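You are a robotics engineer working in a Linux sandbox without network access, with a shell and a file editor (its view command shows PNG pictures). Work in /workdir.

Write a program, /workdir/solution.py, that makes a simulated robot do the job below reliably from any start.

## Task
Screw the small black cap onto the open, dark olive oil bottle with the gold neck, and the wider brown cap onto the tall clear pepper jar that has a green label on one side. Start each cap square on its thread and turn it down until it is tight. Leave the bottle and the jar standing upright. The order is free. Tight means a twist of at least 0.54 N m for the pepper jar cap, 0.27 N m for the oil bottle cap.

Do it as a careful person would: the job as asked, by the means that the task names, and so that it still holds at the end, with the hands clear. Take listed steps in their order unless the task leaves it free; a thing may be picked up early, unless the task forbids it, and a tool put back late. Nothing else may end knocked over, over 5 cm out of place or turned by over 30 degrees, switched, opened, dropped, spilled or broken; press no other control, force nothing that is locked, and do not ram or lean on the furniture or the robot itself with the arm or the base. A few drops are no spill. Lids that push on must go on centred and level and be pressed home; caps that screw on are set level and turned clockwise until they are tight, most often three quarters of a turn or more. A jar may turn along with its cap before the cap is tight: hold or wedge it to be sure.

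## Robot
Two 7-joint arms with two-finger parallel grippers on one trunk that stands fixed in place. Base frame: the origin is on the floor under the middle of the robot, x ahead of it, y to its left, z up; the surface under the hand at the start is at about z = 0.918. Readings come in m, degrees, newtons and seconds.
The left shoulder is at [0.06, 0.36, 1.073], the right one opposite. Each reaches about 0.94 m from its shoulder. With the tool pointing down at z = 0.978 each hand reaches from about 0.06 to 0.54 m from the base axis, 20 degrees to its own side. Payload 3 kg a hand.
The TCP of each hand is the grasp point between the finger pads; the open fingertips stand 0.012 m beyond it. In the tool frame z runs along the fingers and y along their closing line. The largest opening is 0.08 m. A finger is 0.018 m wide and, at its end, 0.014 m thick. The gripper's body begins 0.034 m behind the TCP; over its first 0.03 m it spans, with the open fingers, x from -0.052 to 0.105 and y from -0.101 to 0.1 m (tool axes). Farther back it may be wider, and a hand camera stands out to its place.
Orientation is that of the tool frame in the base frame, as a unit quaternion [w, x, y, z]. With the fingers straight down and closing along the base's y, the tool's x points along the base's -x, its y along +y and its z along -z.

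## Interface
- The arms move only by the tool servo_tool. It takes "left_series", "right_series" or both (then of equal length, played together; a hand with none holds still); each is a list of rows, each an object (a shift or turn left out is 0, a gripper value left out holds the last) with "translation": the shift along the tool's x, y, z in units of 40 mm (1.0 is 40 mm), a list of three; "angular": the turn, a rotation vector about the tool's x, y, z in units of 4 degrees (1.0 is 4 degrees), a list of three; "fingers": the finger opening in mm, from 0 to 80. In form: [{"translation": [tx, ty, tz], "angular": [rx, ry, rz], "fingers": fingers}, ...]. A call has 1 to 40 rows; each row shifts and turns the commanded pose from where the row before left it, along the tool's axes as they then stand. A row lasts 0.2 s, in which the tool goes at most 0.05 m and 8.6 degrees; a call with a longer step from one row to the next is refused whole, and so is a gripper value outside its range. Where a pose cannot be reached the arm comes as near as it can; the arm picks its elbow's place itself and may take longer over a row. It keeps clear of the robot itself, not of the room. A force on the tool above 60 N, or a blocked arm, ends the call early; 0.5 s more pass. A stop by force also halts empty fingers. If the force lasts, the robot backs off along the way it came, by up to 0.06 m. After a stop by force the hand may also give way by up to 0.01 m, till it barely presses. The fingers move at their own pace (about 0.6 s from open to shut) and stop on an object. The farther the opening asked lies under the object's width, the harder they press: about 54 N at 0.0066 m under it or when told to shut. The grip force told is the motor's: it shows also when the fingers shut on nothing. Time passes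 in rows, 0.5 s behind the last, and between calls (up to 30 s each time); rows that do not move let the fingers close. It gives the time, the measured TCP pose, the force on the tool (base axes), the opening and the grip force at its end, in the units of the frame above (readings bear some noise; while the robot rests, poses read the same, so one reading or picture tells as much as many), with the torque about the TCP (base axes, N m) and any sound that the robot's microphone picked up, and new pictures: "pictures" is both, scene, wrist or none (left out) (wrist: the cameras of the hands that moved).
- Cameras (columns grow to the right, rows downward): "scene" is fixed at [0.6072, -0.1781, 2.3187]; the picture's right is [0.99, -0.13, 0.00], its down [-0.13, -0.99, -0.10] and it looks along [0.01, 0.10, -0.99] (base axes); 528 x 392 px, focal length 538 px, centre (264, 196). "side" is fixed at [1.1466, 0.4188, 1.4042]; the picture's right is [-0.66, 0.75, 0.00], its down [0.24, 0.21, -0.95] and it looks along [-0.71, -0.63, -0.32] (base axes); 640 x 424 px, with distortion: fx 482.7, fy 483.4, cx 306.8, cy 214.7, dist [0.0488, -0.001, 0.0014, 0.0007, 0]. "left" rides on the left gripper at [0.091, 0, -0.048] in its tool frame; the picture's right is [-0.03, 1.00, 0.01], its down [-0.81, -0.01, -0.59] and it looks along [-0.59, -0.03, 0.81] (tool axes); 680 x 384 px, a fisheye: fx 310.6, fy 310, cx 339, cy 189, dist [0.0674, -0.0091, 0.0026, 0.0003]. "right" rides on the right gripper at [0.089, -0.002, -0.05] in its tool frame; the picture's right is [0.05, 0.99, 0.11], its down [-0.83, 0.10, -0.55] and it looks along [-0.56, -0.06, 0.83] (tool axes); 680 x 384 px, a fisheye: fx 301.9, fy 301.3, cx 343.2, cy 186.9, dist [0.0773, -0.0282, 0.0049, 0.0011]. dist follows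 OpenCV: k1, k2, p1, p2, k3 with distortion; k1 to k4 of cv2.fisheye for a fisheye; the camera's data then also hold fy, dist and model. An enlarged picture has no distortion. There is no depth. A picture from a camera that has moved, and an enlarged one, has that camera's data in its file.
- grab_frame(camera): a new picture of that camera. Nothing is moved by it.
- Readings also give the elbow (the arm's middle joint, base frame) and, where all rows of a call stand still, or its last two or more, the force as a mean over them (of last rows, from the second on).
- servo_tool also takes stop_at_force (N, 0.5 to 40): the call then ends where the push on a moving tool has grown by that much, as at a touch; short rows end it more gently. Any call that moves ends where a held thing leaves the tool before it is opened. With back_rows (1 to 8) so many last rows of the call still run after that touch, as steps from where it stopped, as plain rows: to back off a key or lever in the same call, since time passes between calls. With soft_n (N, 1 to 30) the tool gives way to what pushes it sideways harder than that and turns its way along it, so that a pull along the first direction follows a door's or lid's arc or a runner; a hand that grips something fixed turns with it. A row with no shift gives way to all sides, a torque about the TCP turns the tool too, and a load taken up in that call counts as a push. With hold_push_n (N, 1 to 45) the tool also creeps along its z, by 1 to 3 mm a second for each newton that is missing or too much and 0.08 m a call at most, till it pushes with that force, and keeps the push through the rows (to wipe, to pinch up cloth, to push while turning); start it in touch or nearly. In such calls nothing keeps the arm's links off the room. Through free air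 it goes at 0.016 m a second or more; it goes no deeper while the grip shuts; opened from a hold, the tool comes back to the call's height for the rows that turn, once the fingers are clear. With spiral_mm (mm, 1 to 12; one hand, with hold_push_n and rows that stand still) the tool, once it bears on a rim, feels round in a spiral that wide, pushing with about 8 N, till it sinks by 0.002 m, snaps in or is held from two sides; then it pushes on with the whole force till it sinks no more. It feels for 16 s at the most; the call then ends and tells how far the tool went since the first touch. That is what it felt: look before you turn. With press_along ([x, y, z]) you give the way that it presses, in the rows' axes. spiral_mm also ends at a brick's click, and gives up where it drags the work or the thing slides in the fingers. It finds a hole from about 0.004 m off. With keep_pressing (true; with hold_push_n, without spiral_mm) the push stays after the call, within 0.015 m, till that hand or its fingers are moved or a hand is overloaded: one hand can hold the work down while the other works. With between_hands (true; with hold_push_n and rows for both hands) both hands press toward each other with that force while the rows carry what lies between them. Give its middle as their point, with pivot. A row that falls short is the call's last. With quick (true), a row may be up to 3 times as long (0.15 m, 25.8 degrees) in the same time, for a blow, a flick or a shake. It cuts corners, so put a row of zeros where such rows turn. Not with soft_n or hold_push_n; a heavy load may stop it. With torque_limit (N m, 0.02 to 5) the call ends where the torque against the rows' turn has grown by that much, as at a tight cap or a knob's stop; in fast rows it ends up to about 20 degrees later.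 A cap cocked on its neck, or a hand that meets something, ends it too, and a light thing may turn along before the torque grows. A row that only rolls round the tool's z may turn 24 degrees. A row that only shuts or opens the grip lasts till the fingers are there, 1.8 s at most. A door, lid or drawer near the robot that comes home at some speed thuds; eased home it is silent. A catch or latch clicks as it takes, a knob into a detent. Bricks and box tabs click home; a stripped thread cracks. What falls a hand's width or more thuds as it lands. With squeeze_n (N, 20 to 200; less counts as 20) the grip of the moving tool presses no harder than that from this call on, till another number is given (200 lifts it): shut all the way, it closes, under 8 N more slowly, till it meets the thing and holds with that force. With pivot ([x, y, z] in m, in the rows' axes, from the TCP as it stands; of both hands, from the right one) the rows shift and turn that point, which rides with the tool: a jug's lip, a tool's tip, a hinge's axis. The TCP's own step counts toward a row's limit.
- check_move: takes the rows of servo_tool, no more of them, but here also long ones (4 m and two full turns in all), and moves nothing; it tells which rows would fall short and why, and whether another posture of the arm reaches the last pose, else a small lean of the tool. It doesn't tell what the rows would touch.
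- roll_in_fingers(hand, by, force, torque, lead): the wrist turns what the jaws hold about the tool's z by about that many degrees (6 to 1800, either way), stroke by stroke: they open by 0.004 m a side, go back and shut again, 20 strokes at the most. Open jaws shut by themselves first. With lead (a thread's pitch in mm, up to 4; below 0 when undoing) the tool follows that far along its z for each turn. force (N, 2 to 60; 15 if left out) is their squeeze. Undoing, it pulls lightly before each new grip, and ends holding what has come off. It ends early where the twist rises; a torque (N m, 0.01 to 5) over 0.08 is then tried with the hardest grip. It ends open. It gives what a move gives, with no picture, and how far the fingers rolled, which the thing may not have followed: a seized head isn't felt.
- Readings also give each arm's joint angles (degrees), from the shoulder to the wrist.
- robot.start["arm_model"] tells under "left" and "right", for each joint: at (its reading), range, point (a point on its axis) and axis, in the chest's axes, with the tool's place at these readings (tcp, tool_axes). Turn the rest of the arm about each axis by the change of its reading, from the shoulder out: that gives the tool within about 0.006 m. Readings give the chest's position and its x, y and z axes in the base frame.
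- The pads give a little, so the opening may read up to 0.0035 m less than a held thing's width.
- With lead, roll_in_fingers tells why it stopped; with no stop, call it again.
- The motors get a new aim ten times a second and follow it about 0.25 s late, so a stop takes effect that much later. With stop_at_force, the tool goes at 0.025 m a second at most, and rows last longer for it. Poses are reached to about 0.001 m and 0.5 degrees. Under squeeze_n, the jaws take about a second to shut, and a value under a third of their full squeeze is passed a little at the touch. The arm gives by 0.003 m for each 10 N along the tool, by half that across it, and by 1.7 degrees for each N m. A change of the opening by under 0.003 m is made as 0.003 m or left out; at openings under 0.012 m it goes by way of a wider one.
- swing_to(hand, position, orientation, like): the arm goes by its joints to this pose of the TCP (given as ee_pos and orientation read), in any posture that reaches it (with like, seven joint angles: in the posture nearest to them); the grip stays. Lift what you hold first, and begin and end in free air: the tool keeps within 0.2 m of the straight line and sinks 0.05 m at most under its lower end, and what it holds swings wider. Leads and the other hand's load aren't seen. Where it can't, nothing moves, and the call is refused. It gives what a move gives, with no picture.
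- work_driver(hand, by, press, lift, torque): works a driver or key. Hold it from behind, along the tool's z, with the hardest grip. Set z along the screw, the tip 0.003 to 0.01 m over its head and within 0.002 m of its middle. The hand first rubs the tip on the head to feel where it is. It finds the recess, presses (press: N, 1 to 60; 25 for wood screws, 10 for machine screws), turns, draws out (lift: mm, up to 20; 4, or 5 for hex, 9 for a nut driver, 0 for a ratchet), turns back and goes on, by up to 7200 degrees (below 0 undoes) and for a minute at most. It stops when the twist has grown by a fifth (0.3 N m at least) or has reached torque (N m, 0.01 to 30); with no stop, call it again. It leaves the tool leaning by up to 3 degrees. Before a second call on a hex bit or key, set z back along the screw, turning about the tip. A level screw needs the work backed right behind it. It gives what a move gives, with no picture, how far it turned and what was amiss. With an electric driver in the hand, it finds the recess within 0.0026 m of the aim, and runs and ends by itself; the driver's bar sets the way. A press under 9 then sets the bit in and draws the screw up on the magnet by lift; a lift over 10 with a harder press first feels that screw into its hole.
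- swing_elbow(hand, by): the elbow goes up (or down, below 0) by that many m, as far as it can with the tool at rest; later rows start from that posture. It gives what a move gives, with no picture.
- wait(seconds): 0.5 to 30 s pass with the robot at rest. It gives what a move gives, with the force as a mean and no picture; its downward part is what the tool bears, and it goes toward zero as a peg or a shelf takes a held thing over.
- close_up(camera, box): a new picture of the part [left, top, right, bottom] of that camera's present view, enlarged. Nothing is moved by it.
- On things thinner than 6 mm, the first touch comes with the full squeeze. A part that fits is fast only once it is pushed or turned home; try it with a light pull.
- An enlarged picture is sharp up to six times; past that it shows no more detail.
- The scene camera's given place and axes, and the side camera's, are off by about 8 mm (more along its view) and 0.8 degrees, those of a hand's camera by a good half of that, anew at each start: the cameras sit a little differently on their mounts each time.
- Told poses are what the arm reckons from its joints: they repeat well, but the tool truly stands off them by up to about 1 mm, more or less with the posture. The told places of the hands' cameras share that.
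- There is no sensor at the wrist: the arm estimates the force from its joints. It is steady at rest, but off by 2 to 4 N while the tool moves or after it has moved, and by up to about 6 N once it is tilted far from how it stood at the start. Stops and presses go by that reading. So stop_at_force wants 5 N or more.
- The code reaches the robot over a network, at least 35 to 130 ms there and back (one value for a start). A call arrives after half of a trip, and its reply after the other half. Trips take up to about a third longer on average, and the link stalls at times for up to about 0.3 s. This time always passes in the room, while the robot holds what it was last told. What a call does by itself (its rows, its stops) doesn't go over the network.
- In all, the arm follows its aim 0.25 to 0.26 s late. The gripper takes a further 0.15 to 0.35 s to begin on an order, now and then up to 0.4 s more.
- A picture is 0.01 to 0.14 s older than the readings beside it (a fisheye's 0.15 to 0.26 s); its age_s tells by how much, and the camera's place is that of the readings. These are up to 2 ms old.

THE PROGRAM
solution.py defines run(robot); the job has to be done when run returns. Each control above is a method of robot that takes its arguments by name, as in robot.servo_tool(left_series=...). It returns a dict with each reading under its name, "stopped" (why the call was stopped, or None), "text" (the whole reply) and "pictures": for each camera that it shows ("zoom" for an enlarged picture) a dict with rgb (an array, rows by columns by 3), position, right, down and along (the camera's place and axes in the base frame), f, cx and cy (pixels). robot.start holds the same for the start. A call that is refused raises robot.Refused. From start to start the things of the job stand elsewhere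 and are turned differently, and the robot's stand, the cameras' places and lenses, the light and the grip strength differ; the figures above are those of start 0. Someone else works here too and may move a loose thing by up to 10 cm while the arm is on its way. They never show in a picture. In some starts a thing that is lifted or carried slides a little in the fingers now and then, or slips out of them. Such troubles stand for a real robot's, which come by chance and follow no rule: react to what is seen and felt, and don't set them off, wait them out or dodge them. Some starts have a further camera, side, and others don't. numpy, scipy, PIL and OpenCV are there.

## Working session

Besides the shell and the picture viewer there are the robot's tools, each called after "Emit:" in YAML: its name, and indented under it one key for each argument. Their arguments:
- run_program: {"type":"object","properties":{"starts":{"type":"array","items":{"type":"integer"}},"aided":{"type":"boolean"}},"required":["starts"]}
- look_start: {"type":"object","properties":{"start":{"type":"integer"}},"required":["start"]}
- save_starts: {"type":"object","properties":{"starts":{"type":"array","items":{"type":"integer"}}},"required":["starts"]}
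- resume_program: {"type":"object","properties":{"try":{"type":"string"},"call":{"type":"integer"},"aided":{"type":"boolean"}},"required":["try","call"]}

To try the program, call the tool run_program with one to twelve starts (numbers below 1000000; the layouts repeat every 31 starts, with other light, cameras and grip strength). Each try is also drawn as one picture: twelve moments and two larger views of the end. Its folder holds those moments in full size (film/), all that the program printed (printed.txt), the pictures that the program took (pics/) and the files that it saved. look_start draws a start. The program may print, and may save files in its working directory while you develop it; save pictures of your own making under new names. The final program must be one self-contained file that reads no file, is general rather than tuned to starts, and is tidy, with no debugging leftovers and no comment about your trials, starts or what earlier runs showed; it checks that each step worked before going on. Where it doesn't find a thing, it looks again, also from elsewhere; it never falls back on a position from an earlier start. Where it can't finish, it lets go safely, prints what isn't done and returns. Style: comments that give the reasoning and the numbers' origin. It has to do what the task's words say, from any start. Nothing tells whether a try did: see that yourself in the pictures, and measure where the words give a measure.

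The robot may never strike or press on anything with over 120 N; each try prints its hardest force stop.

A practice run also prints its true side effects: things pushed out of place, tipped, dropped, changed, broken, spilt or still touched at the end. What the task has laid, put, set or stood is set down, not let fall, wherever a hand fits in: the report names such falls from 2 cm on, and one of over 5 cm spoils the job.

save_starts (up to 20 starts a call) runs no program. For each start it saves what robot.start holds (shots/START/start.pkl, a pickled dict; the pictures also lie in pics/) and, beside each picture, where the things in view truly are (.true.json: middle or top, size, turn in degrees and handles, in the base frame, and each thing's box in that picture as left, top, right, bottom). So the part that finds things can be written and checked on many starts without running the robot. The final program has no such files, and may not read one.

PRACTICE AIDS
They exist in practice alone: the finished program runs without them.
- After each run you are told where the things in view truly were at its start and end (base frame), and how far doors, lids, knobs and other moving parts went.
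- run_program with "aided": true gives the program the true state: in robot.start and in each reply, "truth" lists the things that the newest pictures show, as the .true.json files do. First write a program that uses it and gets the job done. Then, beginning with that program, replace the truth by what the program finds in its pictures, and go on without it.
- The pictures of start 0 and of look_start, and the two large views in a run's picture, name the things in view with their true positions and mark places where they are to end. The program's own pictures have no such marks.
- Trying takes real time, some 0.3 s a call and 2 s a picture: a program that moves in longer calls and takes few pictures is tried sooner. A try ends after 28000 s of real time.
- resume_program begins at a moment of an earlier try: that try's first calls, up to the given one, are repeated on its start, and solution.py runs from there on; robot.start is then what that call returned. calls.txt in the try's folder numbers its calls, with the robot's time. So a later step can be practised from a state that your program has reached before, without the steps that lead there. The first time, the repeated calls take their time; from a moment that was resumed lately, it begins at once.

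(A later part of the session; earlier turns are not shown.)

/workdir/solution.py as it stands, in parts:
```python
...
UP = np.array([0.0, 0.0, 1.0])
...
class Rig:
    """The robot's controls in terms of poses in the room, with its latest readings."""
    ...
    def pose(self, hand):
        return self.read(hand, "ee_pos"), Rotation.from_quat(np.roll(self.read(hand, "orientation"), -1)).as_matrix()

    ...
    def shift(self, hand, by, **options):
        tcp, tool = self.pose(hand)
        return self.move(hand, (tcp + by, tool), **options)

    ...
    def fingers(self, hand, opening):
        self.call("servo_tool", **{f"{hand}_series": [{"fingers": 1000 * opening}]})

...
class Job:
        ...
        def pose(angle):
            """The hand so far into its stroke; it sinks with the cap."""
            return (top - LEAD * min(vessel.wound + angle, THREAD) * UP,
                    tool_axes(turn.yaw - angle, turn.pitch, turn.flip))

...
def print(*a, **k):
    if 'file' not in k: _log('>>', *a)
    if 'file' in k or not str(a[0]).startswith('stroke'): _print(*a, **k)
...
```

Emit:
run_program:
  starts: [1,13,12,26]
  aided: true

```text
start 1: the program ran to its end; ended at 1093 s after 490 calls; force stops 0; side effects: oil bottle/cap on the floor; picture: runs/069_start1/film.png
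truly, at the start (base frame, m): olive oil bottle middle [0.433, 0.085, 1.026], turned 43.0 degrees; pepper jar middle [0.676, -0.071, 1.003], turned 0.0 degrees; vinegar bottle cap middle [0.553, -0.223, 1.165], turned -156.0 degrees; paper bag middle [0.564, -0.216, 1.037]; vinegar bottle middle [0.553, -0.222, 1.038], turned -156.0 degrees; salt jar clasp middle [0.648, 0.445, 0.99], turned to 0.0 degrees (shut 0.0, open 100.0); oil bottle cap middle [0.616, 0.168, 0.914], turned -102.0 degrees; salt jar lid middle [0.69, 0.455, 0.984], turned to -0.0 degrees (shut 0.0, open 125.0)
truly, at the end (base frame, m): olive oil bottle middle [0.433, 0.085, 1.026], turned 43.0 degrees; pepper jar middle [0.677, -0.081, 1.003], turned 0.0 degrees; vinegar bottle cap middle [0.553, -0.223, 1.165], turned -156.0 degrees; paper towel roll middle [0.457, -0.506, 1.073], turned -60.0 degrees
truly, parts that move: salt jar clasp turns from 0 (shut) to 100 (open) degrees: 0 at the start, 0 to 0 on the way, 0 at the end; salt jar lid turns from 0 (shut) to 125 (open) degrees: -0 at the start, -0 to -0 on the way, -0 at the end; food cupboard right door turns from 0 (shut) to 105 (open) degrees: 0 at the start, 0 to 0 on the way, 0 at the end
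Looking again, since the left arm was stopped: stopped (left hand): the held thing left the tool; the commanded pose is now the measured one.
The black cap is not to be seen standing on the counter.
flip [l y-120 p80 f1 h0.016 c1.9 ] right (array([-1.,  0.,  2.]), 90)
flip [l y-60 p80 f1 h0.016 c0.7 ] right (array([-1.,  0.,  2.]), 90)
Looking again, since the right arm was stopped: stopped in row 4 (right hand): the held thing left the tool; the commanded pose is now the measured one.
The black cap is not to be seen standing on the counter.
drop [-5. -7.  4.] (array([ -2.,  -8., 195.]), 27)
Looking again, since practice drop.
The black cap is not to be seen standing on the counter.
Looking again, since no room to lay the brown cap down.
The black cap is not to be seen standing on the counter.
The brown cap is tight on the pepper jar: 0.80 N m after 272 degrees.
The black cap is not to be seen standing on the counter.
The black cap is not to be seen standing on the counter.
The black cap is not to be seen standing on the counter.
The black cap is not to be seen standing on the counter.
Not done: the black cap is not tight on the oil bottle
calls 490 real 1817

start 13: the program ran to its end; ended at 1455 s after 761 calls; force stops 0; side effects: oil bottle/cap on the floor; oil bottle/cap was dropped, not set down; pepper jar/cap was dropped, not set down; picture: runs/069_start13/film.png
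truly, at the start (base frame, m): olive oil bottle middle [0.493, -0.042, 1.027], turned -114.0 degrees; pepper jar middle [0.62, -0.121, 1.004], turned 61.0 degrees; vinegar bottle cap middle [0.594, -0.313, 1.166], turned -160.0 degrees; paper bag middle [0.605, -0.307, 1.038]; vinegar bottle middle [0.594, -0.312, 1.039], turned -160.0 degrees; paper towel roll middle [0.562, -0.518, 1.077], turned -163.0 degrees
truly, at the end (base frame, m): olive oil bottle middle [0.493, -0.041, 1.027], turned -114.0 degrees; pepper jar middle [0.617, -0.125, 1.004], turned 61.0 degrees; vinegar bottle cap middle [0.594, -0.313, 1.166], turned -160.0 degrees; paper towel roll middle [0.562, -0.518, 1.077], turned -163.0 degrees
truly, parts that move: salt jar clasp turns from 0 (shut) to 100 (open) degrees: 0 at the start, 0 to 0 on the way, 0 at the end; salt jar lid turns from 0 (shut) to 125 (open) degrees: -0 at the start, -0 to -0 on the way, -0 at the end
flip [l y-60 p90 f1 h0.015 c2.9 ] right (array([-1.,  0.,  6.]), 90)
flip [l y-45 p90 f1 h0.015 c0.3 ] right (array([-0.,  0.,  6.]), 91)
Looking again, since the black cap did not go over the neck.
The black cap is not to be seen standing on the counter.
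flip [l y-30 p80 f1 h0.016 c0.8 ] right (array([ 0., -0.,  3.]), 90)
flip [r y15 p90 f1 h0.015 c1.2 ] left (array([0., 1., 4.]), 91)
Looking again, since the brown cap did not go over the neck.
The black cap is not to be seen standing on the counter.
drop [-8.  5.  3.] (array([-89.,  31.,  11.]), 180)
Looking again, since practice drop.
The black cap is not to be seen standing on the counter.
flip [r y90 p70 f1 h0.017 c4.7 ] left (array([-0., -0.,  3.]), 91)
Looking again, since the brown cap did not go over the neck.
The black cap is not to be seen standing on the counter.
The brown cap is tight on the pepper jar: 0.96 N m after 273 degrees.
The black cap is not to be seen standing on the counter.
The black cap is not to be seen standing on the counter.
The black cap is not to be seen standing on the counter.
The black cap is not to be seen standing on the counter.
Not done: the black cap is not tight on the oil bottle
calls 761 real 2436

start 12: the program ran to its end; ended at 1737 s after 966 calls; force stops 0; side effects: none; picture: runs/069_start12/film.png
truly, at the start (base frame, m): olive oil bottle middle [0.835, 0.192, 1.036], turned 105.0 degrees; pepper jar middle [0.734, 0.198, 1.013], turned 143.0 degrees; squash half middle [0.396, 0.167, 0.993], turned 51.0 degrees; squash half middle [0.533, 0.191, 0.987], turned 57.0 degrees; squash end middle [0.542, 0.297, 0.965], turned 47.0 degrees; ice cream scoop middle [0.428, 0.041, 0.97], turned 33.0 degrees; glass lid middle [0.462, -0.373, 1.018], turned -145.0 degrees; squash end middle [0.605, 0.274, 0.964], turned 9.0 degrees
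truly, at the end (base frame, m): olive oil bottle middle [0.851, 0.194, 1.036], turned 101.0 degrees; pepper jar middle [0.734, 0.2, 1.013], turned 146.0 degrees; glass lid middle [0.462, -0.373, 1.018], turned -145.0 degrees
truly, parts that move: salt jar lid turns from 0 (shut) to 125 (open) degrees: -0 at the start, -0 to -0 on the way, -0 at the end; salt jar clasp turns from 0 (shut) to 100 (open) degrees: 0 at the start, 0 to 0 on the way, 0 at the end; food cupboard left door turns from 0 (shut) to 92 (open) degrees: 0 at the start, 0 to 0 on the way, 0 at the end; mixer speed dial turns from 0 (shut) to 120 (open) degrees: 0 at the start, 0 to 0 on the way, 0 at the end; food cupboard right door turns from 0 (shut) to 105 (open) degrees: 0 at the start, 0 to 0 on the way, 0 at the end
flip [l y-150 p90 f1 h0.015 c0.4 ] right (array([-0.,  0.,  3.]), 89)
flip [l y0 p80 f-1 h0.016 c0.9 ] right (array([1., 0., 4.]), 90)
flip [r y0 p70 f-1 h0.017 c2.3 ] left (array([1., 0., 3.]), 90)
Looking again, since the black cap did not go over the neck.
The black cap is not to be seen standing on the counter.
flip [r y90 p50 f-1 h0.017 c2.2 ] left (array([ 1., -0.,  2.]), 90)
Looking again, since the brown cap did not go over the neck.
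The black cap is not to be seen standing on the counter.
drop [ 6. -8.  1.] (array([ 60., -96.,  12.]), 180)
Looking again, since practice drop.
Looking again, since the right arm fell short.
flip [r y90 p80 f1 h0.016 c1.0 ] left (array([ 0., -0.,  4.]), 90)
Looking again, since the brown cap did not go over the neck.
The black cap is not to be seen standing on the counter.
The brown cap is tight on the pepper jar: 0.94 N m after 273 degrees.
The black cap is tight on the oil bottle: 0.70 N m after 274 degrees.
calls 966 real 2882

start 26: the program ran to its end; ended at 1593 s after 797 calls; force stops 0; side effects: none; picture: runs/069_start26/film.png
truly, at the start (base frame, m): olive oil bottle middle [0.446, -0.066, 1.03], turned 23.0 degrees; pepper jar middle [0.54, 0.039, 1.007], turned 75.0 degrees; vinegar bottle cap middle [0.49, -0.248, 1.169], turned -167.0 degrees; paper bag middle [0.502, -0.244, 1.041]; vinegar bottle middle [0.49, -0.248, 1.043], turned -167.0 degrees; paper towel roll middle [0.407, -0.456, 1.084], turned -82.0 degrees; salt jar clasp middle [0.742, 0.365, 0.995], turned to 0.0 degrees (shut 0.0, open 100.0); salt jar lid middle [0.77, 0.399, 0.989], turned to -0.0 degrees (shut 0.0, open 125.0); oil bottle cap middle [0.68, 0.13, 0.918], turned -73.0 degrees; salt jar middle [0.77, 0.399, 0.946], turned -39.0 degrees
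truly, at the end (base frame, m): olive oil bottle middle [0.439, -0.077, 1.03], turned 21.0 degrees; pepper jar middle [0.499, 0.058, 1.007], turned 88.0 degrees; vinegar bottle cap middle [0.49, -0.248, 1.169], turned -167.0 degrees; paper towel roll middle [0.407, -0.456, 1.084], turned -82.0 degrees; oil bottle cap middle [0.439, -0.077, 1.146], turned 164.0 degrees
truly, parts that move: salt jar clasp turns from 0 (shut) to 100 (open) degrees: 0 at the start, 0 to 0 on the way, 0 at the end; salt jar lid turns from 0 (shut) to 125 (open) degrees: -0 at the start, -0 to -0 on the way, -0 at the end; food cupboard right door turns from 0 (shut) to 105 (open) degrees: 0 at the start, 0 to 0 on the way, 0 at the end; mixer speed dial turns from 0 (shut) to 120 (open) degrees: 0 at the start, 0 to 0 on the way, 0 at the end
flip [l y-15 p90 f1 h0.015 c0.6 ] right (array([-0.,  2.,  5.]), 89)
flip [l y0 p90 f-1 h0.015 c0.4 ] right (array([-0.,  1.,  5.]), 91)
Looking again, since the black cap did not go over the neck.
The black cap is tight on the oil bottle: 0.68 N m after 273 degrees.
flip [l y-165 p70 f-1 h0.017 c2.1 ] right (array([-1.,  1.,  3.]), 89)
flip [l y45 p90 f-1 h0.015 c0.3 ] right (array([-0.,  2.,  3.]), 91)
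Looking again, since the brown cap did not go over the neck.
drop [ 8. -3.  2.] (array([ 71., -11.,  13.]), 180)
Looking again, since practice drop.
Looking again, since the brown cap is not where it should be.
Looking again, since the brown cap is not where it should be.
Looking again, since the brown cap is not where it should be.
Not done: the brown cap is not tight on the pepper jar
calls 797 real 2626
```

```bash
cd /workdir; L=runs/069_start13/log.txt; n=$(grep -n "TROUBLE the black cap did not" $L | head -1 | cut -d: -f1); sed -n "$((n-12)),$((n))p" $L | cut -c1-170; echo; grep -n "== LAY_DOWN\|locate black\|TROUBLE" runs/069_start12/log.txt | cut -c1-110; L=runs/069_start12/log.txt; n=$(grep -n "TROUBLE the black cap did not" $L | head -1 | cut -d: -f1); sed -n "$((n-3)),$((n-2))p" $L | cut -c1-170;  n=$(grep -n "TROUBLE the right arm fell" $L | head -1 | cut -d: -f1); sed -n "$((n-6)),$((n))p" $L | cut -c1-130; echo; grep -B4 "TROUBLE the brown cap is not" runs/069_start26/log.txt | grep -v "#" | cut -c1-150; grep "locate brown" runs/069_start26/log.txt | cut -c1-100
```

```text
 489 >> flip [l y-45 p90 f1 h0.015 c0.3 ] right (array([-0.,  0.,  6.]), 91)
 489 == LAY_DOWN black cap
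 492   #161 t256 swing r 0  [0.5426 0.0157 1.4804] yaw 169.0 F [-0.4, 0.7, -1.7] Tz 0.08 oF [0.2, 1.2, 4.2] oTz 0.35 gap 0.03 61.7 dq 4   
 494   #162 t257 swing r 0  [0.5409 0.0329 1.4778] yaw 152.2 F [0.1, -0.1, -1.8] Tz 0.16 oF [-1.2, 2.0, 2.8] oTz 0.47 gap 0.03 61.8 dq 4   
 498   #163 t259 swing r 0  [ 0.6781 -0.2155  1.4498] yaw 123.4 F [-1.3, -0.1, -1.1] Tz 0.22 oF [-0.9, 1.6, 3.9] oTz 0.36 gap 0.03 61.8 dq 3   
 501   #164 t261 swing r 0  [ 0.7091 -0.0466  1.3239] yaw 126.0 F [-0.9, 1.3, 0.0] Tz 0.09 oF [0.1, 0.9, 4.0] oTz 0.24 gap 0.03 61.9 dq 3   
 504   #165 t263 swing r 0  [0.7269 0.024  1.0972] yaw 119.5 F [-0.2, -0.7, 0.5] Tz 0.1 oF [0.3, 1.3, 4.3] oTz 0.22 gap 0.03 62.1 dq 1   
 506   #166 t265 swing r 0  [0.6696 0.0702 1.0019] yaw 105.1 F [-0.4, 1.2, 1.2] Tz -0.08 oF [0.6, 1.9, 3.4] oTz 0.16 gap 0.03 62.1 dq 1   
 508   #167 t266 servo r 4  [0.6703 0.0695 0.9474] yaw 105.1 F [0.7, 0.4, 1.0] Tz -0.02 oF [0.5, 1.9, 3.3] oTz 0.18 gap 0.03 62.3    
 514   #168 t270 servo r 17 {'stop_at_force': 6} [0.6703 0.0694 0.9215] yaw 105.1 F [-0.2, 1.1, 1.0] Tz 0.01 oF [0.4, 2.2, 3.8] oTz 0.22 gap 0.03 61.4   stopped in row 17
 516   #169 t271 servo r 1  [0.6703 0.0694 0.9215] yaw 105.1 F [-0.3, 1.0, 0.9] Tz 0.01 oF [0.3, 2.1, 3.7] oTz 0.22 gap 0.054 0.0    
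 519   #170 t273 servo r 8  [0.6706 0.0692 1.0013] yaw 105.1 F [1.1, 0.6, 0.4] Tz -0.03 oF [0.0, 2.1, 4.0] oTz 0.25 gap 0.054 0.0    
 519 !! TROUBLE the black cap did not go over the neck

24:  97 locate black cap [ 0.7394 -0.05    0.9136] yaw 0.0 share 0.82 
79: 222 == LAY_DOWN brown cap
137: 399 == LAY_DOWN black cap
237: 652 == LAY_DOWN black cap
246: 679 !! TROUBLE the black cap did not go over the neck
278: 763 locate black cap [ 0.8234 -0.136   0.9199] yaw 0.0 share 0.43 
412:1137 == LAY_DOWN brown cap
420:1159 !! TROUBLE the brown cap did not go over the neck
453:1245 locate black cap [0.7488 0.0693 0.9182] yaw 0.0 share 0.34 
488:1333 !! TROUBLE practice drop
516:1411 locate black cap [ 0.3188 -0.25    0.9153] yaw 0.0 share 0.81 
601:1609 !! TROUBLE the right arm fell short
630:1718 locate black cap [ 0.3196 -0.2493  0.9145] yaw 0.0 share 0.78 
716:1949 == LAY_DOWN brown cap
724:1970 !! TROUBLE the brown cap did not go over the neck
758:2055 locate black cap [0.7903 0.0651 0.9193] yaw 0.0 share 0.36 
923:2484 locate black cap [ 0.3193 -0.25    0.9144] yaw 0.0 share 0.81 
 675   #217 t386 servo l 17 {'stop_at_force': 6} [ 0.3197 -0.2506  0.9267] yaw 15.1 F [-1.9, 0.8, 6.3] Tz 0.15 oF [2.8, 5.3, -0.8] oTz 0.28 gap 0.0308 32.7    
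 677   #218 t388 servo l 1  [ 0.3196 -0.2506  0.9268] yaw 15.1 F [-1.5, -1.1, 0.4] Tz 0.15 oF [2.8, 5.1, -0.9] oTz 0.28 gap 0.0547 0.0    
1595 fit risen pepper jar [ 0.7196 -0.081   0.9158] moved [-0.2 -0.1  0.1] share 0.81 ERR [-0.4 -1.   1.8] yaw -1.0 tilt 0
1599   #538 t979 servo r 7 {'stop_at_force': 6.5} [ 0.7222 -0.0783  1.1383] yaw 135.2 F [-0.4, 0.6, -0.5] Tz -0.06 oF [-1.3, -1.2,
1602   #539 t980 servo r 3 {'stop_at_force': 6.5} [ 0.7224 -0.078   1.1332] yaw 135.2 F [-0.9, 0.0, 2.3] Tz -0.05 oF [-0.4, -0.4, 
1603   #540 t981 servo r 1  [ 0.7224 -0.078   1.1407] yaw 135.2 F [-2.1, 2.5, 0.2] Tz 0.03 oF [-0.2, -0.6, 1.0] oTz 0.17 gap 0.062
1606 fit risen pepper jar [ 0.7199 -0.0817  0.9159] moved [ 0.1 -0.8  0.1] share 0.70 ERR [-0.1 -1.7  1.9] yaw -1.0 tilt 0
1609   #543 t984 servo r 8  [ 0.7229 -0.0775  1.1915] yaw 135.2 F [-0.1, 1.3, -1.2] Tz 0.1 oF [-0.3, 0.2, 0.3] oTz 0.2 gap 0.0623 
1609 !! TROUBLE the right arm fell short

1766 fit brown cap 1 [0.49   0.1313 1.0879] moved [-1.8  2.2  1.8] yaw 0.0 share 0.15 ERR [  5.   -2.7 -18.1] yaw -61.0 tilt 180
1770 fit brown cap 1 [0.4828 0.1331 1.0847] moved [ 0.3  0.7 -1.3] yaw 0.0 share 0.23 ERR [ -2.2  -0.9 -21.3] yaw -61.0 tilt 180
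1770 !! TROUBLE the brown cap is not where it should be
--
1904 fit brown cap 1 [0.4881 0.1322 1.1089] moved [-4.2 -0.9 -0.3] yaw 157.4 share 0.39 ERR [ 3.1 -1.8  2.9] yaw 96.4 tilt 180
1904 !! TROUBLE the brown cap is not where it should be
--
2040 fit brown cap 1 [0.486  0.1324 1.1046] moved [ 0.3  2.  -0.3] yaw 128.3 share 0.38 ERR [ 1.  -1.6 -1.4] yaw 67.3 tilt 180
2040 !! TROUBLE the brown cap is not where it should be
 119 locate brown cap [ 0.6544 -0.0423  0.9085] yaw 0.0 share 0.80 
 635 locate brown cap [ 0.654  -0.0433  0.9074] yaw 0.0 share 0.79 
1390 locate brown cap [0.5683 0.1599 0.9083] yaw 0.0 share 0.82 
1542 locate brown cap [0.5937 0.0229 0.9084] yaw 0.0 share 0.81 
1854 locate brown cap [0.78   0.5965 0.91  ] yaw 0.0 share 0.34 ERR [ 295.   462.5 -196. ] yaw -61.0
1855 locate brown cap [0.4813 0.1327 1.1064] yaw 20.6 share 0.63 ERR [-3.7 -1.3  0.4] yaw -40.4 tilt
1857 locate brown cap [0.4882 0.1343 1.1063] yaw 187.4 share 0.62 ERR [3.2 0.3 0.3] yaw 126.4 tilt 1
1859 locate brown cap [0.4891 0.133  1.1066] yaw 171.6 share 0.64 ERR [ 4.1 -1.   0.6] yaw 110.6 til
1860 locate brown cap [0.4899 0.1332 1.107 ] yaw 174.8 share 0.63 ERR [ 4.9 -0.8  1. ] yaw 113.8 til
1862 locate brown cap [0.4907 0.133  1.1077] yaw 172.9 share 0.65 ERR [ 5.7 -1.   1.7] yaw 111.9 til
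1863 locate brown cap [0.4915 0.1334 1.1082] yaw 177.1 share 0.66 ERR [ 6.5 -0.6  2.2] yaw 116.1 til
1865 locate brown cap [0.4923 0.1331 1.1092] yaw 175.6 share 0.67 ERR [ 7.3 -0.9  3.2] yaw 114.6 til
1867 locate brown cap [0.4931 0.1333 1.11  ] yaw 176.7 share 0.62 ERR [ 8.1 -0.7  4. ] yaw 115.7 til
1868 locate brown cap [0.4937 0.1333 1.1107] yaw 177.9 share 0.60 ERR [ 8.7 -0.7  4.7] yaw 116.9 til
1870 locate brown cap [0.4857 0.1231 1.1103] yaw 97.7 share 0.59 ERR [  0.7 -10.9   4.3] yaw 36.7 ti
1987 locate brown cap [0.8187 0.1774 0.9177] yaw 175.2 share 0.33 ERR [ 333.7   43.4 -188.3] yaw 114
1989 locate brown cap [0.4857 0.1304 1.1049] yaw 123.7 share 0.63 ERR [ 0.7 -3.6 -1.1] yaw 62.7 tilt
1990 locate brown cap [0.4877 0.1321 1.1053] yaw 174.1 share 0.55 ERR [ 2.7 -1.9 -0.7] yaw 113.1 til
1992 locate brown cap [0.4887 0.1316 1.1053] yaw 166.6 share 0.56 ERR [ 3.7 -2.4 -0.7] yaw 105.6 til
1993 locate brown cap [0.4897 0.1314 1.1058] yaw 168.4 share 0.58 ERR [ 4.7 -2.6 -0.2] yaw 107.4 til
1995 locate brown cap [0.4907 0.1317 1.1064] yaw 172.0 share 0.58 ERR [ 5.7 -2.3  0.4] yaw 111.0 til
1997 locate brown cap [0.4914 0.1336 1.1072] yaw 184.8 share 0.57 ERR [ 6.4 -0.4  1.2] yaw 123.8 til
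1999 locate brown cap [0.4923 0.1332 1.1072] yaw 182.5 share 0.56 ERR [ 7.3 -0.8  1.2] yaw 121.5 til
2000 locate brown cap [0.4838 0.1241 1.109 ] yaw 89.0 share 0.62 ERR [-1.2 -9.9  3. ] yaw 28.0 tilt 
2002 locate brown cap [0.4833 0.1241 1.1102] yaw 86.9 share 0.57 ERR [-1.7 -9.9  4.2] yaw 25.9 tilt 
2003 locate brown cap [0.4831 0.124  1.1111] yaw 86.2 share 0.50 ERR [ -1.9 -10.    5.1] yaw 25.2 ti
2124 locate brown cap [0.8577 0.1991 0.9198] yaw 123.8 share 0.35 ERR [ 372.7   65.1 -186.2] yaw 62.
2126 locate brown cap [0.4814 0.1327 1.1064] yaw 27.1 share 0.66 ERR [-3.6 -1.3  0.4] yaw -33.9 tilt
2127 locate brown cap [0.4883 0.1341 1.1064] yaw 179.2 share 0.64 ERR [3.3 0.1 0.4] yaw 118.2 tilt 1
2129 locate brown cap [0.4892 0.1341 1.1066] yaw 176.9 share 0.61 ERR [4.2 0.1 0.6] yaw 115.9 tilt 1
2131 locate brown cap [0.4899 0.1338 1.1071] yaw 174.5 share 0.61 ERR [ 4.9 -0.2  1.1] yaw 113.5 til
2132 locate brown cap [0.4908 0.134  1.1076] yaw 177.2 share 0.62 ERR [5.8 0.  1.6] yaw 116.2 tilt 1
2134 locate brown cap [0.4915 0.1336 1.1082] yaw 174.5 share 0.63 ERR [ 6.5 -0.4  2.2] yaw 113.5 til
2136 locate brown cap [0.4923 0.1341 1.1092] yaw 178.2 share 0.66 ERR [7.3 0.1 3.2] yaw 117.2 tilt 1
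2138 locate brown cap [0.493  0.1338 1.1101] yaw 177.1 share 0.62 ERR [ 8.  -0.2  4.1] yaw 116.1 til
2140 locate brown cap [0.4936 0.134  1.1112] yaw 177.8 share 0.60 ERR [8.6 0.  5.2] yaw 116.8 tilt 1
2141 locate brown cap [0.4937 0.1343 1.1126] yaw 179.7 share 0.56 ERR [8.7 0.3 6.6] yaw 118.7 tilt 1
2332 locate brown cap [0.8187 0.1765 0.9186] yaw 19.0 share 0.37 ERR [ 316.7  113.5 -187.4] yaw -58.
2333 locate brown cap [0.5043 0.0627 1.1059] yaw 180.9 share 0.69 ERR [ 2.3 -0.3 -0.1] yaw 103.9 til
2335 locate brown cap [0.5052 0.061  1.1063] yaw 158.4 share 0.66 ERR [ 3.2 -2.   0.3] yaw 81.4 tilt
2336 locate brown cap [0.5062 0.0609 1.1068] yaw 162.7 share 0.63 ERR [ 4.2 -2.1  0.8] yaw 85.7 tilt
2338 locate brown cap [0.5072 0.0618 1.1073] yaw 173.6 share 0.63 ERR [ 5.2 -1.2  1.3] yaw 96.6 tilt
2340 locate brown cap [0.5082 0.0625 1.1077] yaw 179.1 share 0.63 ERR [ 6.2 -0.5  1.7] yaw 102.1 til
2342 locate brown cap [0.5091 0.0637 1.1081] yaw 185.2 share 0.62 ERR [7.1 0.7 2.1] yaw 108.2 tilt 1
2344 locate brown cap [0.51   0.0633 1.1085] yaw 182.7 share 0.63 ERR [8.  0.3 2.5] yaw 105.7 tilt 1
2346 locate brown cap [0.5109 0.0641 1.1088] yaw 185.4 share 0.59 ERR [8.9 1.1 2.8] yaw 108.4 tilt 1
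2347 locate brown cap [0.5117 0.0638 1.1092] yaw 184.1 share 0.55 ERR [9.7 0.8 3.2] yaw 107.1 tilt 1
2349 locate brown cap [0.5115 0.0611 1.1113] yaw 170.5 share 0.59 ERR [ 9.5 -1.9  5.3] yaw 93.5 tilt
2455 locate brown cap [ 0.8302 -0.2838  0.9093] yaw 178.1 share 0.40 ERR [ 328.2 -346.8 -196.7] yaw 
2457 locate brown cap [0.4984 0.0636 1.1057] yaw 350.6 share 0.57 ERR [-3.6  0.6 -0.3] yaw -86.4 til
2459 locate brown cap [0.4976 0.0626 1.1061] yaw 6.5 share 0.47 ERR [-4.4 -0.4  0.1] yaw -70.5 tilt 
2460 locate brown cap [0.5061 0.0619 1.1065] yaw 172.7 share 0.56 ERR [ 4.1 -1.1  0.5] yaw 95.7 tilt
2462 locate brown cap [0.5068 0.0617 1.1069] yaw 170.4 share 0.55 ERR [ 4.8 -1.3  0.9] yaw 93.4 tilt
2463 locate brown cap [0.5078 0.0628 1.1076] yaw 179.5 share 0.56 ERR [ 5.8 -0.2  1.6] yaw 102.5 til
2465 locate brown cap [0.5086 0.0634 1.1081] yaw 182.6 share 0.58 ERR [6.6 0.4 2.1] yaw 105.6 tilt 1
2466 locate brown cap [0.5094 0.0637 1.1085] yaw 183.3 share 0.57 ERR [7.4 0.7 2.5] yaw 106.3 tilt 1
2468 locate brown cap [0.5092 0.0617 1.111 ] yaw 169.2 share 0.57 ERR [ 7.2 -1.3  5. ] yaw 92.2 tilt
2470 locate brown cap [0.5117 0.064  1.1069] yaw 184.6 share 0.50 ERR [9.7 1.  0.9] yaw 107.6 tilt 1
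2471 locate brown cap [0.5027 0.0511 1.1088] yaw 96.0 share 0.51 ERR [  0.7 -11.9   2.8] yaw 19.0 ti
2578 locate brown cap [ 0.8275 -0.2818  0.913 ] yaw 178.1 share 0.37 ERR [ 325.5 -344.8 -193. ] yaw 
2580 locate brown cap [0.4985 0.0636 1.1066] yaw 335.7 share 0.64 ERR [-3.5  0.6  0.6] yaw -101.3 ti
2581 locate brown cap [0.5053 0.0625 1.1063] yaw 181.4 share 0.59 ERR [ 3.3 -0.5  0.3] yaw 104.4 til
2583 locate brown cap [0.5062 0.0628 1.1069] yaw 185.1 share 0.61 ERR [ 4.2 -0.2  0.9] yaw 108.1 til
2585 locate brown cap [0.5071 0.0627 1.1072] yaw 183.7 share 0.61 ERR [ 5.1 -0.3  1.2] yaw 106.7 til
2587 locate brown cap [0.5079 0.061  1.1074] yaw 169.8 share 0.63 ERR [ 5.9 -2.   1.4] yaw 92.8 tilt
2589 locate brown cap [0.5088 0.0613 1.108 ] yaw 172.5 share 0.65 ERR [ 6.8 -1.7  2. ] yaw 95.5 tilt
2591 locate brown cap [0.5096 0.0614 1.1086] yaw 173.9 share 0.65 ERR [ 7.6 -1.6  2.6] yaw 96.9 tilt
2592 locate brown cap [0.5107 0.0633 1.1084] yaw 185.2 share 0.60 ERR [8.7 0.3 2.4] yaw 108.2 tilt 1
2594 locate brown cap [0.511  0.0618 1.1096] yaw 177.4 share 0.57 ERR [ 9.  -1.2  3.6] yaw 100.4 til
2596 locate brown cap [0.511  0.0606 1.1114] yaw 168.5 share 0.57 ERR [ 9.  -2.4  5.4] yaw 91.5 tilt
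```

```bash
cd /workdir && L=runs/069_start26/log.txt; n=$(grep -n "TROUBLE the brown cap is not" $L | head -1 | cut -d: -f1); sed -n "$((n-22)),$((n-5))p" $L | sed "s/{'stop_at_force': 6.5}//; s/oF.*gap/gap/" | cut -c1-140; L=runs/069_start13/log.txt; grep "#15[4-9]\|#160\|#17[1-9] " $L | sed "s/oF.*gap/gap/" | cut -c1-130; ls runs/069_start13/film
```

```text
1732 fit pepper jar 1 [0.4825 0.1325 0.9071] moved [-2.9 -3.9 -0.3] yaw 74.0 share 0.81 ERR [-0.5  0.5 -1.9] yaw 1.0 tilt 0
1735   #620 t1037 servo l 8  [0.4835 0.1338 1.1291] yaw 135.1 F [2.7, -0.6, -0.4] Tz -0.11 gap 0.0624 35.6    
1737   #621 t1038 servo l 2  [0.4836 0.1338 1.1256] yaw 134.7 F [2.1, -1.4, -0.1] Tz -0.13 gap 0.0624 36.1    
1739   #622 t1039 servo l 2  [0.4827 0.1339 1.1231] yaw 135.2 F [2.6, -1.5, 0.3] Tz -0.21 gap 0.0624 36.2    
1741   #623 t1040 servo l 10  [0.4829 0.1339 1.1221] yaw 135.2 F [2.8, -1.6, 0.7] Tz -0.23 gap 0.0624 36.2   stopped in row 3 (left hand): t
1742   #624 t1041 servo l 1  [0.4824 0.134  1.1304] yaw 135.2 F [2.3, -0.9, -1.8] Tz -0.29 gap 0.0624 36.1    
1745 fit risen pepper jar [0.4825 0.1327 0.9071] moved [0.  0.2 0. ] share 0.77 ERR [-0.5  0.7 -1.9] yaw 1.0 tilt 0
1748   #627 t1044 servo l 6  [0.488  0.1387 1.1327] yaw 135.0 F [1.3, -1.1, -0.6] Tz -0.21 gap 0.0624 36.0    
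1750   #628 t1045 servo l 3  [0.4879 0.1384 1.1261] yaw 135.0 F [2.8, -1.6, -0.2] Tz -0.23 gap 0.0624 35.8    
1751   #629 t1046 servo l 2  [0.4852 0.1353 1.1261] yaw 135.0 F [3.7, -1.9, 1.4] Tz -0.3 gap 0.0624 36.1    
1754   #630 t1048 servo l 3  [0.4854 0.1352 1.1244] yaw 135.1 F [2.3, -1.8, 1.2] Tz -0.17 gap 0.0624 35.6   stopped in row 3 (left hand): th
1755   #631 t1048 servo l 1  [0.4852 0.1352 1.133 ] yaw 135.1 F [2.6, -1.7, -2.5] Tz -0.31 gap 0.0624 35.9    
1758 fit risen pepper jar [0.479  0.1299 0.9127] moved [-3.6 -2.6  5.7] share 0.79 ERR [-1.  -0.1  3.7] yaw 2.0 tilt 0
1761   #634 t1052 servo l 7 {'stop_at_force': 6} [0.4856 0.1354 1.1244] yaw 135.1 F [2.9, -1.7, 1.0] Tz -0.09 gap 0.0624 36.0   stopped in r
1763   #635 t1053 servo l 1  [0.4856 0.1354 1.1243] yaw 135.1 F [2.9, -1.9, 0.4] Tz -0.1 gap 0.0663 0.1    
1764   #636 t1054 servo l 1  [0.4856 0.1354 1.1243] yaw 135.1 F [3.0, -1.8, 0.7] Tz -0.1 gap 0.08 0.2    
1765 fit brown cap 1 [0.4871 0.1376 1.0877] moved [1.5 2.2 1.7] yaw 0.0 share 0.34 ERR [  2.1   3.6 -18.3] yaw -61.0 tilt 180
1765 fit brown cap 1 [0.4833 0.1378 1.09  ] moved [ 3.9 -3.8  4. ] yaw 0.0 share 0.24 ERR [ -1.7   3.8 -16. ] yaw -61.0 tilt 180
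 469   #154 t244 swing r 0  [ 0.4919 -0.0908  1.3919] yaw 164.7 F [0.6, 0.4, -1.0] Tz 0.22 gap 0.0544 0.0 dq 1   
 472   #155 t246 swing r 0  [ 0.5616 -0.0409  1.4217] yaw 179.4 F [0.3, -0.7, -0.2] Tz 0.18 gap 0.0544 0.1 dq 26   
 479   #156 t249 servo r 16 {'stop_at_force': 10} [0.5622 0.0308 1.4218] yaw 179.3 F [0.1, 0.3, -1.7] Tz 0.24 gap 0.0544 0.0    
 482   #157 t251 servo r 1  [0.562  0.0308 1.4217] yaw 179.3 F [-0.1, 0.4, -1.5] Tz 0.27 gap 0.03 61.7    
 485   #158 t252 servo l 1  [0.5619 0.0416 1.4218] yaw 169.2 F [-0.4, 2.7, 3.1] Tz 0.19 gap 0.0548 0.1    
 488   #159 t254 servo l 8  [0.5608 0.1216 1.4227] yaw 169.2 F [0.2, 1.0, 3.8] Tz 0.19 gap 0.0548 0.1    
 522   #171 t275 swing l 0  [0.494  0.1487 1.3836] yaw 84.1 F [0.2, -0.1, 2.9] Tz 0.11 gap 0.0548 0.0 dq 4   
 524   #172 t276 swing l 0  [0.4321 0.2564 1.3908] yaw 83.4 F [-0.4, -2.0, 1.9] Tz 0.11 gap 0.0548 0.1 dq 0   
 527   #173 t278 swing l 0  [0.3639 0.4138 1.4315] yaw 90.2 F [-0.7, -1.1, 0.4] Tz 0.17 gap 0.0548 0.1 dq 0   
 530   #174 t280 swing r 0  [0.5703 0.0643 1.2431] yaw 105.7 F [-0.8, -0.8, 0.3] Tz 0.09 gap 0.054 0.1 dq 5   
 533   #175 t281 swing r 0  [ 0.4421 -0.0463  1.4358] yaw 98.1 F [-1.0, -0.6, 0.6] Tz 0.04 gap 0.054 0.1 dq 17   
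 535   #176 t283 swing r 0  [ 0.3653 -0.2365  1.5002] yaw 92.3 F [-0.1, 0.7, -0.4] Tz 0.03 gap 0.054 0.1 dq 3   
 538   #177 t284 swing r 0  [ 0.3638 -0.4137  1.4309] yaw 90.0 F [-0.4, 0.3, 0.9] Tz 0.05 gap 0.054 0.1 dq 0   
 539   #178 t285 servo l 2  [0.3137 0.4132 1.3999] yaw 90.2 F [-0.1, -0.8, 2.8] Tz -0.08 gap 0.0548 0.1    
 541   #179 t287 servo l 1  [0.3136 0.4133 1.4001] yaw 90.2 F [0.3, -0.3, 2.7] Tz -0.05 gap 0.0796 0.0    
00_0s.png
01_39s.png
02_106s.png
03_169s.png
04_235s.png
05_354s.png
06_486s.png
07_690s.png
08_909s.png
09_1123s.png
10_1310s.png
11_1455s.png
```

```bash
cd /workdir && cat > dev/p_x.py <<'EOF'


def run(robot):
    np.set_printoptions(precision=4, suppress=True)
    rig = Rig(robot)
    def show(tag):
        T = [t for t in robot.grab_frame(camera='right')['truth'] if t['name'] == 'oil bottle cap']
        print(tag, rig.pose('right')[0], rig.now['right_finger_gap'], [(t['centre'], t['tilt']) for t in T])
    show('start'); rig.fingers('right', .0544); show('open'); rig.shift('right', .028 * UP, step=.012); show('up'); rig.shift('right', .05 * UP, step=.012); show('up2')
EOF
cat src/*.py dev/p_x.py > solution.py; sed -n 167,170p runs/069_start13/calls.txt
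```

```text
167 265.9 s servo_tool
168 269.8 s servo_tool
169 270.9 s servo_tool
170 273.2 s servo_tool
```

Emit:
resume_program:
  try: "069_start13"
  call: 168
  aided: true

```text
start 13: the program ran to its end; ended at 274 s after 7 calls; force stops 0; side effects: oil bottle/cap is still touched; oil bottle/cap does not stay where it was left; picture: runs/070_start13/film.png
truly, at the start (base frame, m): olive oil bottle middle [0.493, -0.042, 1.027], turned -114.0 degrees; pepper jar middle [0.62, -0.121, 1.004], turned 61.0 degrees; vinegar bottle cap middle [0.594, -0.313, 1.166], turned -160.0 degrees; paper bag middle [0.605, -0.307, 1.038]; vinegar bottle middle [0.594, -0.312, 1.039], turned -160.0 degrees; paper towel roll middle [0.562, -0.518, 1.077], turned -163.0 degrees
truly, at the end (base frame, m): olive oil bottle middle [0.493, -0.041, 1.027], turned -114.0 degrees; pepper jar middle [0.62, -0.121, 1.004], turned 61.0 degrees; oil bottle cap middle [0.675, 0.058, 0.993], turned -75.0 degrees; pepper jar cap middle [0.771, 0.01, 0.917], turned -128.0 degrees; salt jar clasp middle [0.782, 0.337, 0.991], turned to 0.0 degrees (shut 0.0, open 100.0); salt jar lid middle [0.824, 0.332, 0.986], turned to -0.0 degrees (shut 0.0, open 125.0); salt jar middle [0.825, 0.332, 0.942], turned -97.0 degrees; squash half middle [0.962, -0.148, 0.979], turned -122.0 degrees; squash end middle [0.891, -0.232, 0.956], turned -170.0 degrees; paper bag middle [0.605, -0.307, 1.038]; vinegar bottle middle [0.594, -0.312, 1.039], turned -160.0 degrees; carving board middle [1.031, -0.053, 0.925], turned -85.0 degrees; ice cream scoop middle [1.064, 0.005, 0.961], turned -145.0 degrees; vinegar bottle cap middle [0.594, -0.313, 1.166], turned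 -160.0 degrees; squash end middle [0.954, -0.253, 0.956], turned -132.0 degrees
truly, parts that move: salt jar clasp turns from 0 (shut) to 100 (open) degrees: 0 at the start, 0 to 0 on the way, 0 at the end; salt jar lid turns from 0 (shut) to 125 (open) degrees: -0 at the start, -0 to -0 on the way, -0 at the end
start [0.6702 0.0695 0.9216] 0.03 [([0.671, 0.069, 0.915], 2)]
open [0.6702 0.0695 0.9216] 0.054 [([0.674, 0.058, 0.915], 2)]
up [0.6704 0.0692 0.9492] 0.054 [([0.674, 0.058, 0.943], 1)]
up2 [0.671  0.0687 0.9996] 0.054 [([0.675, 0.058, 0.993], 1)]
```

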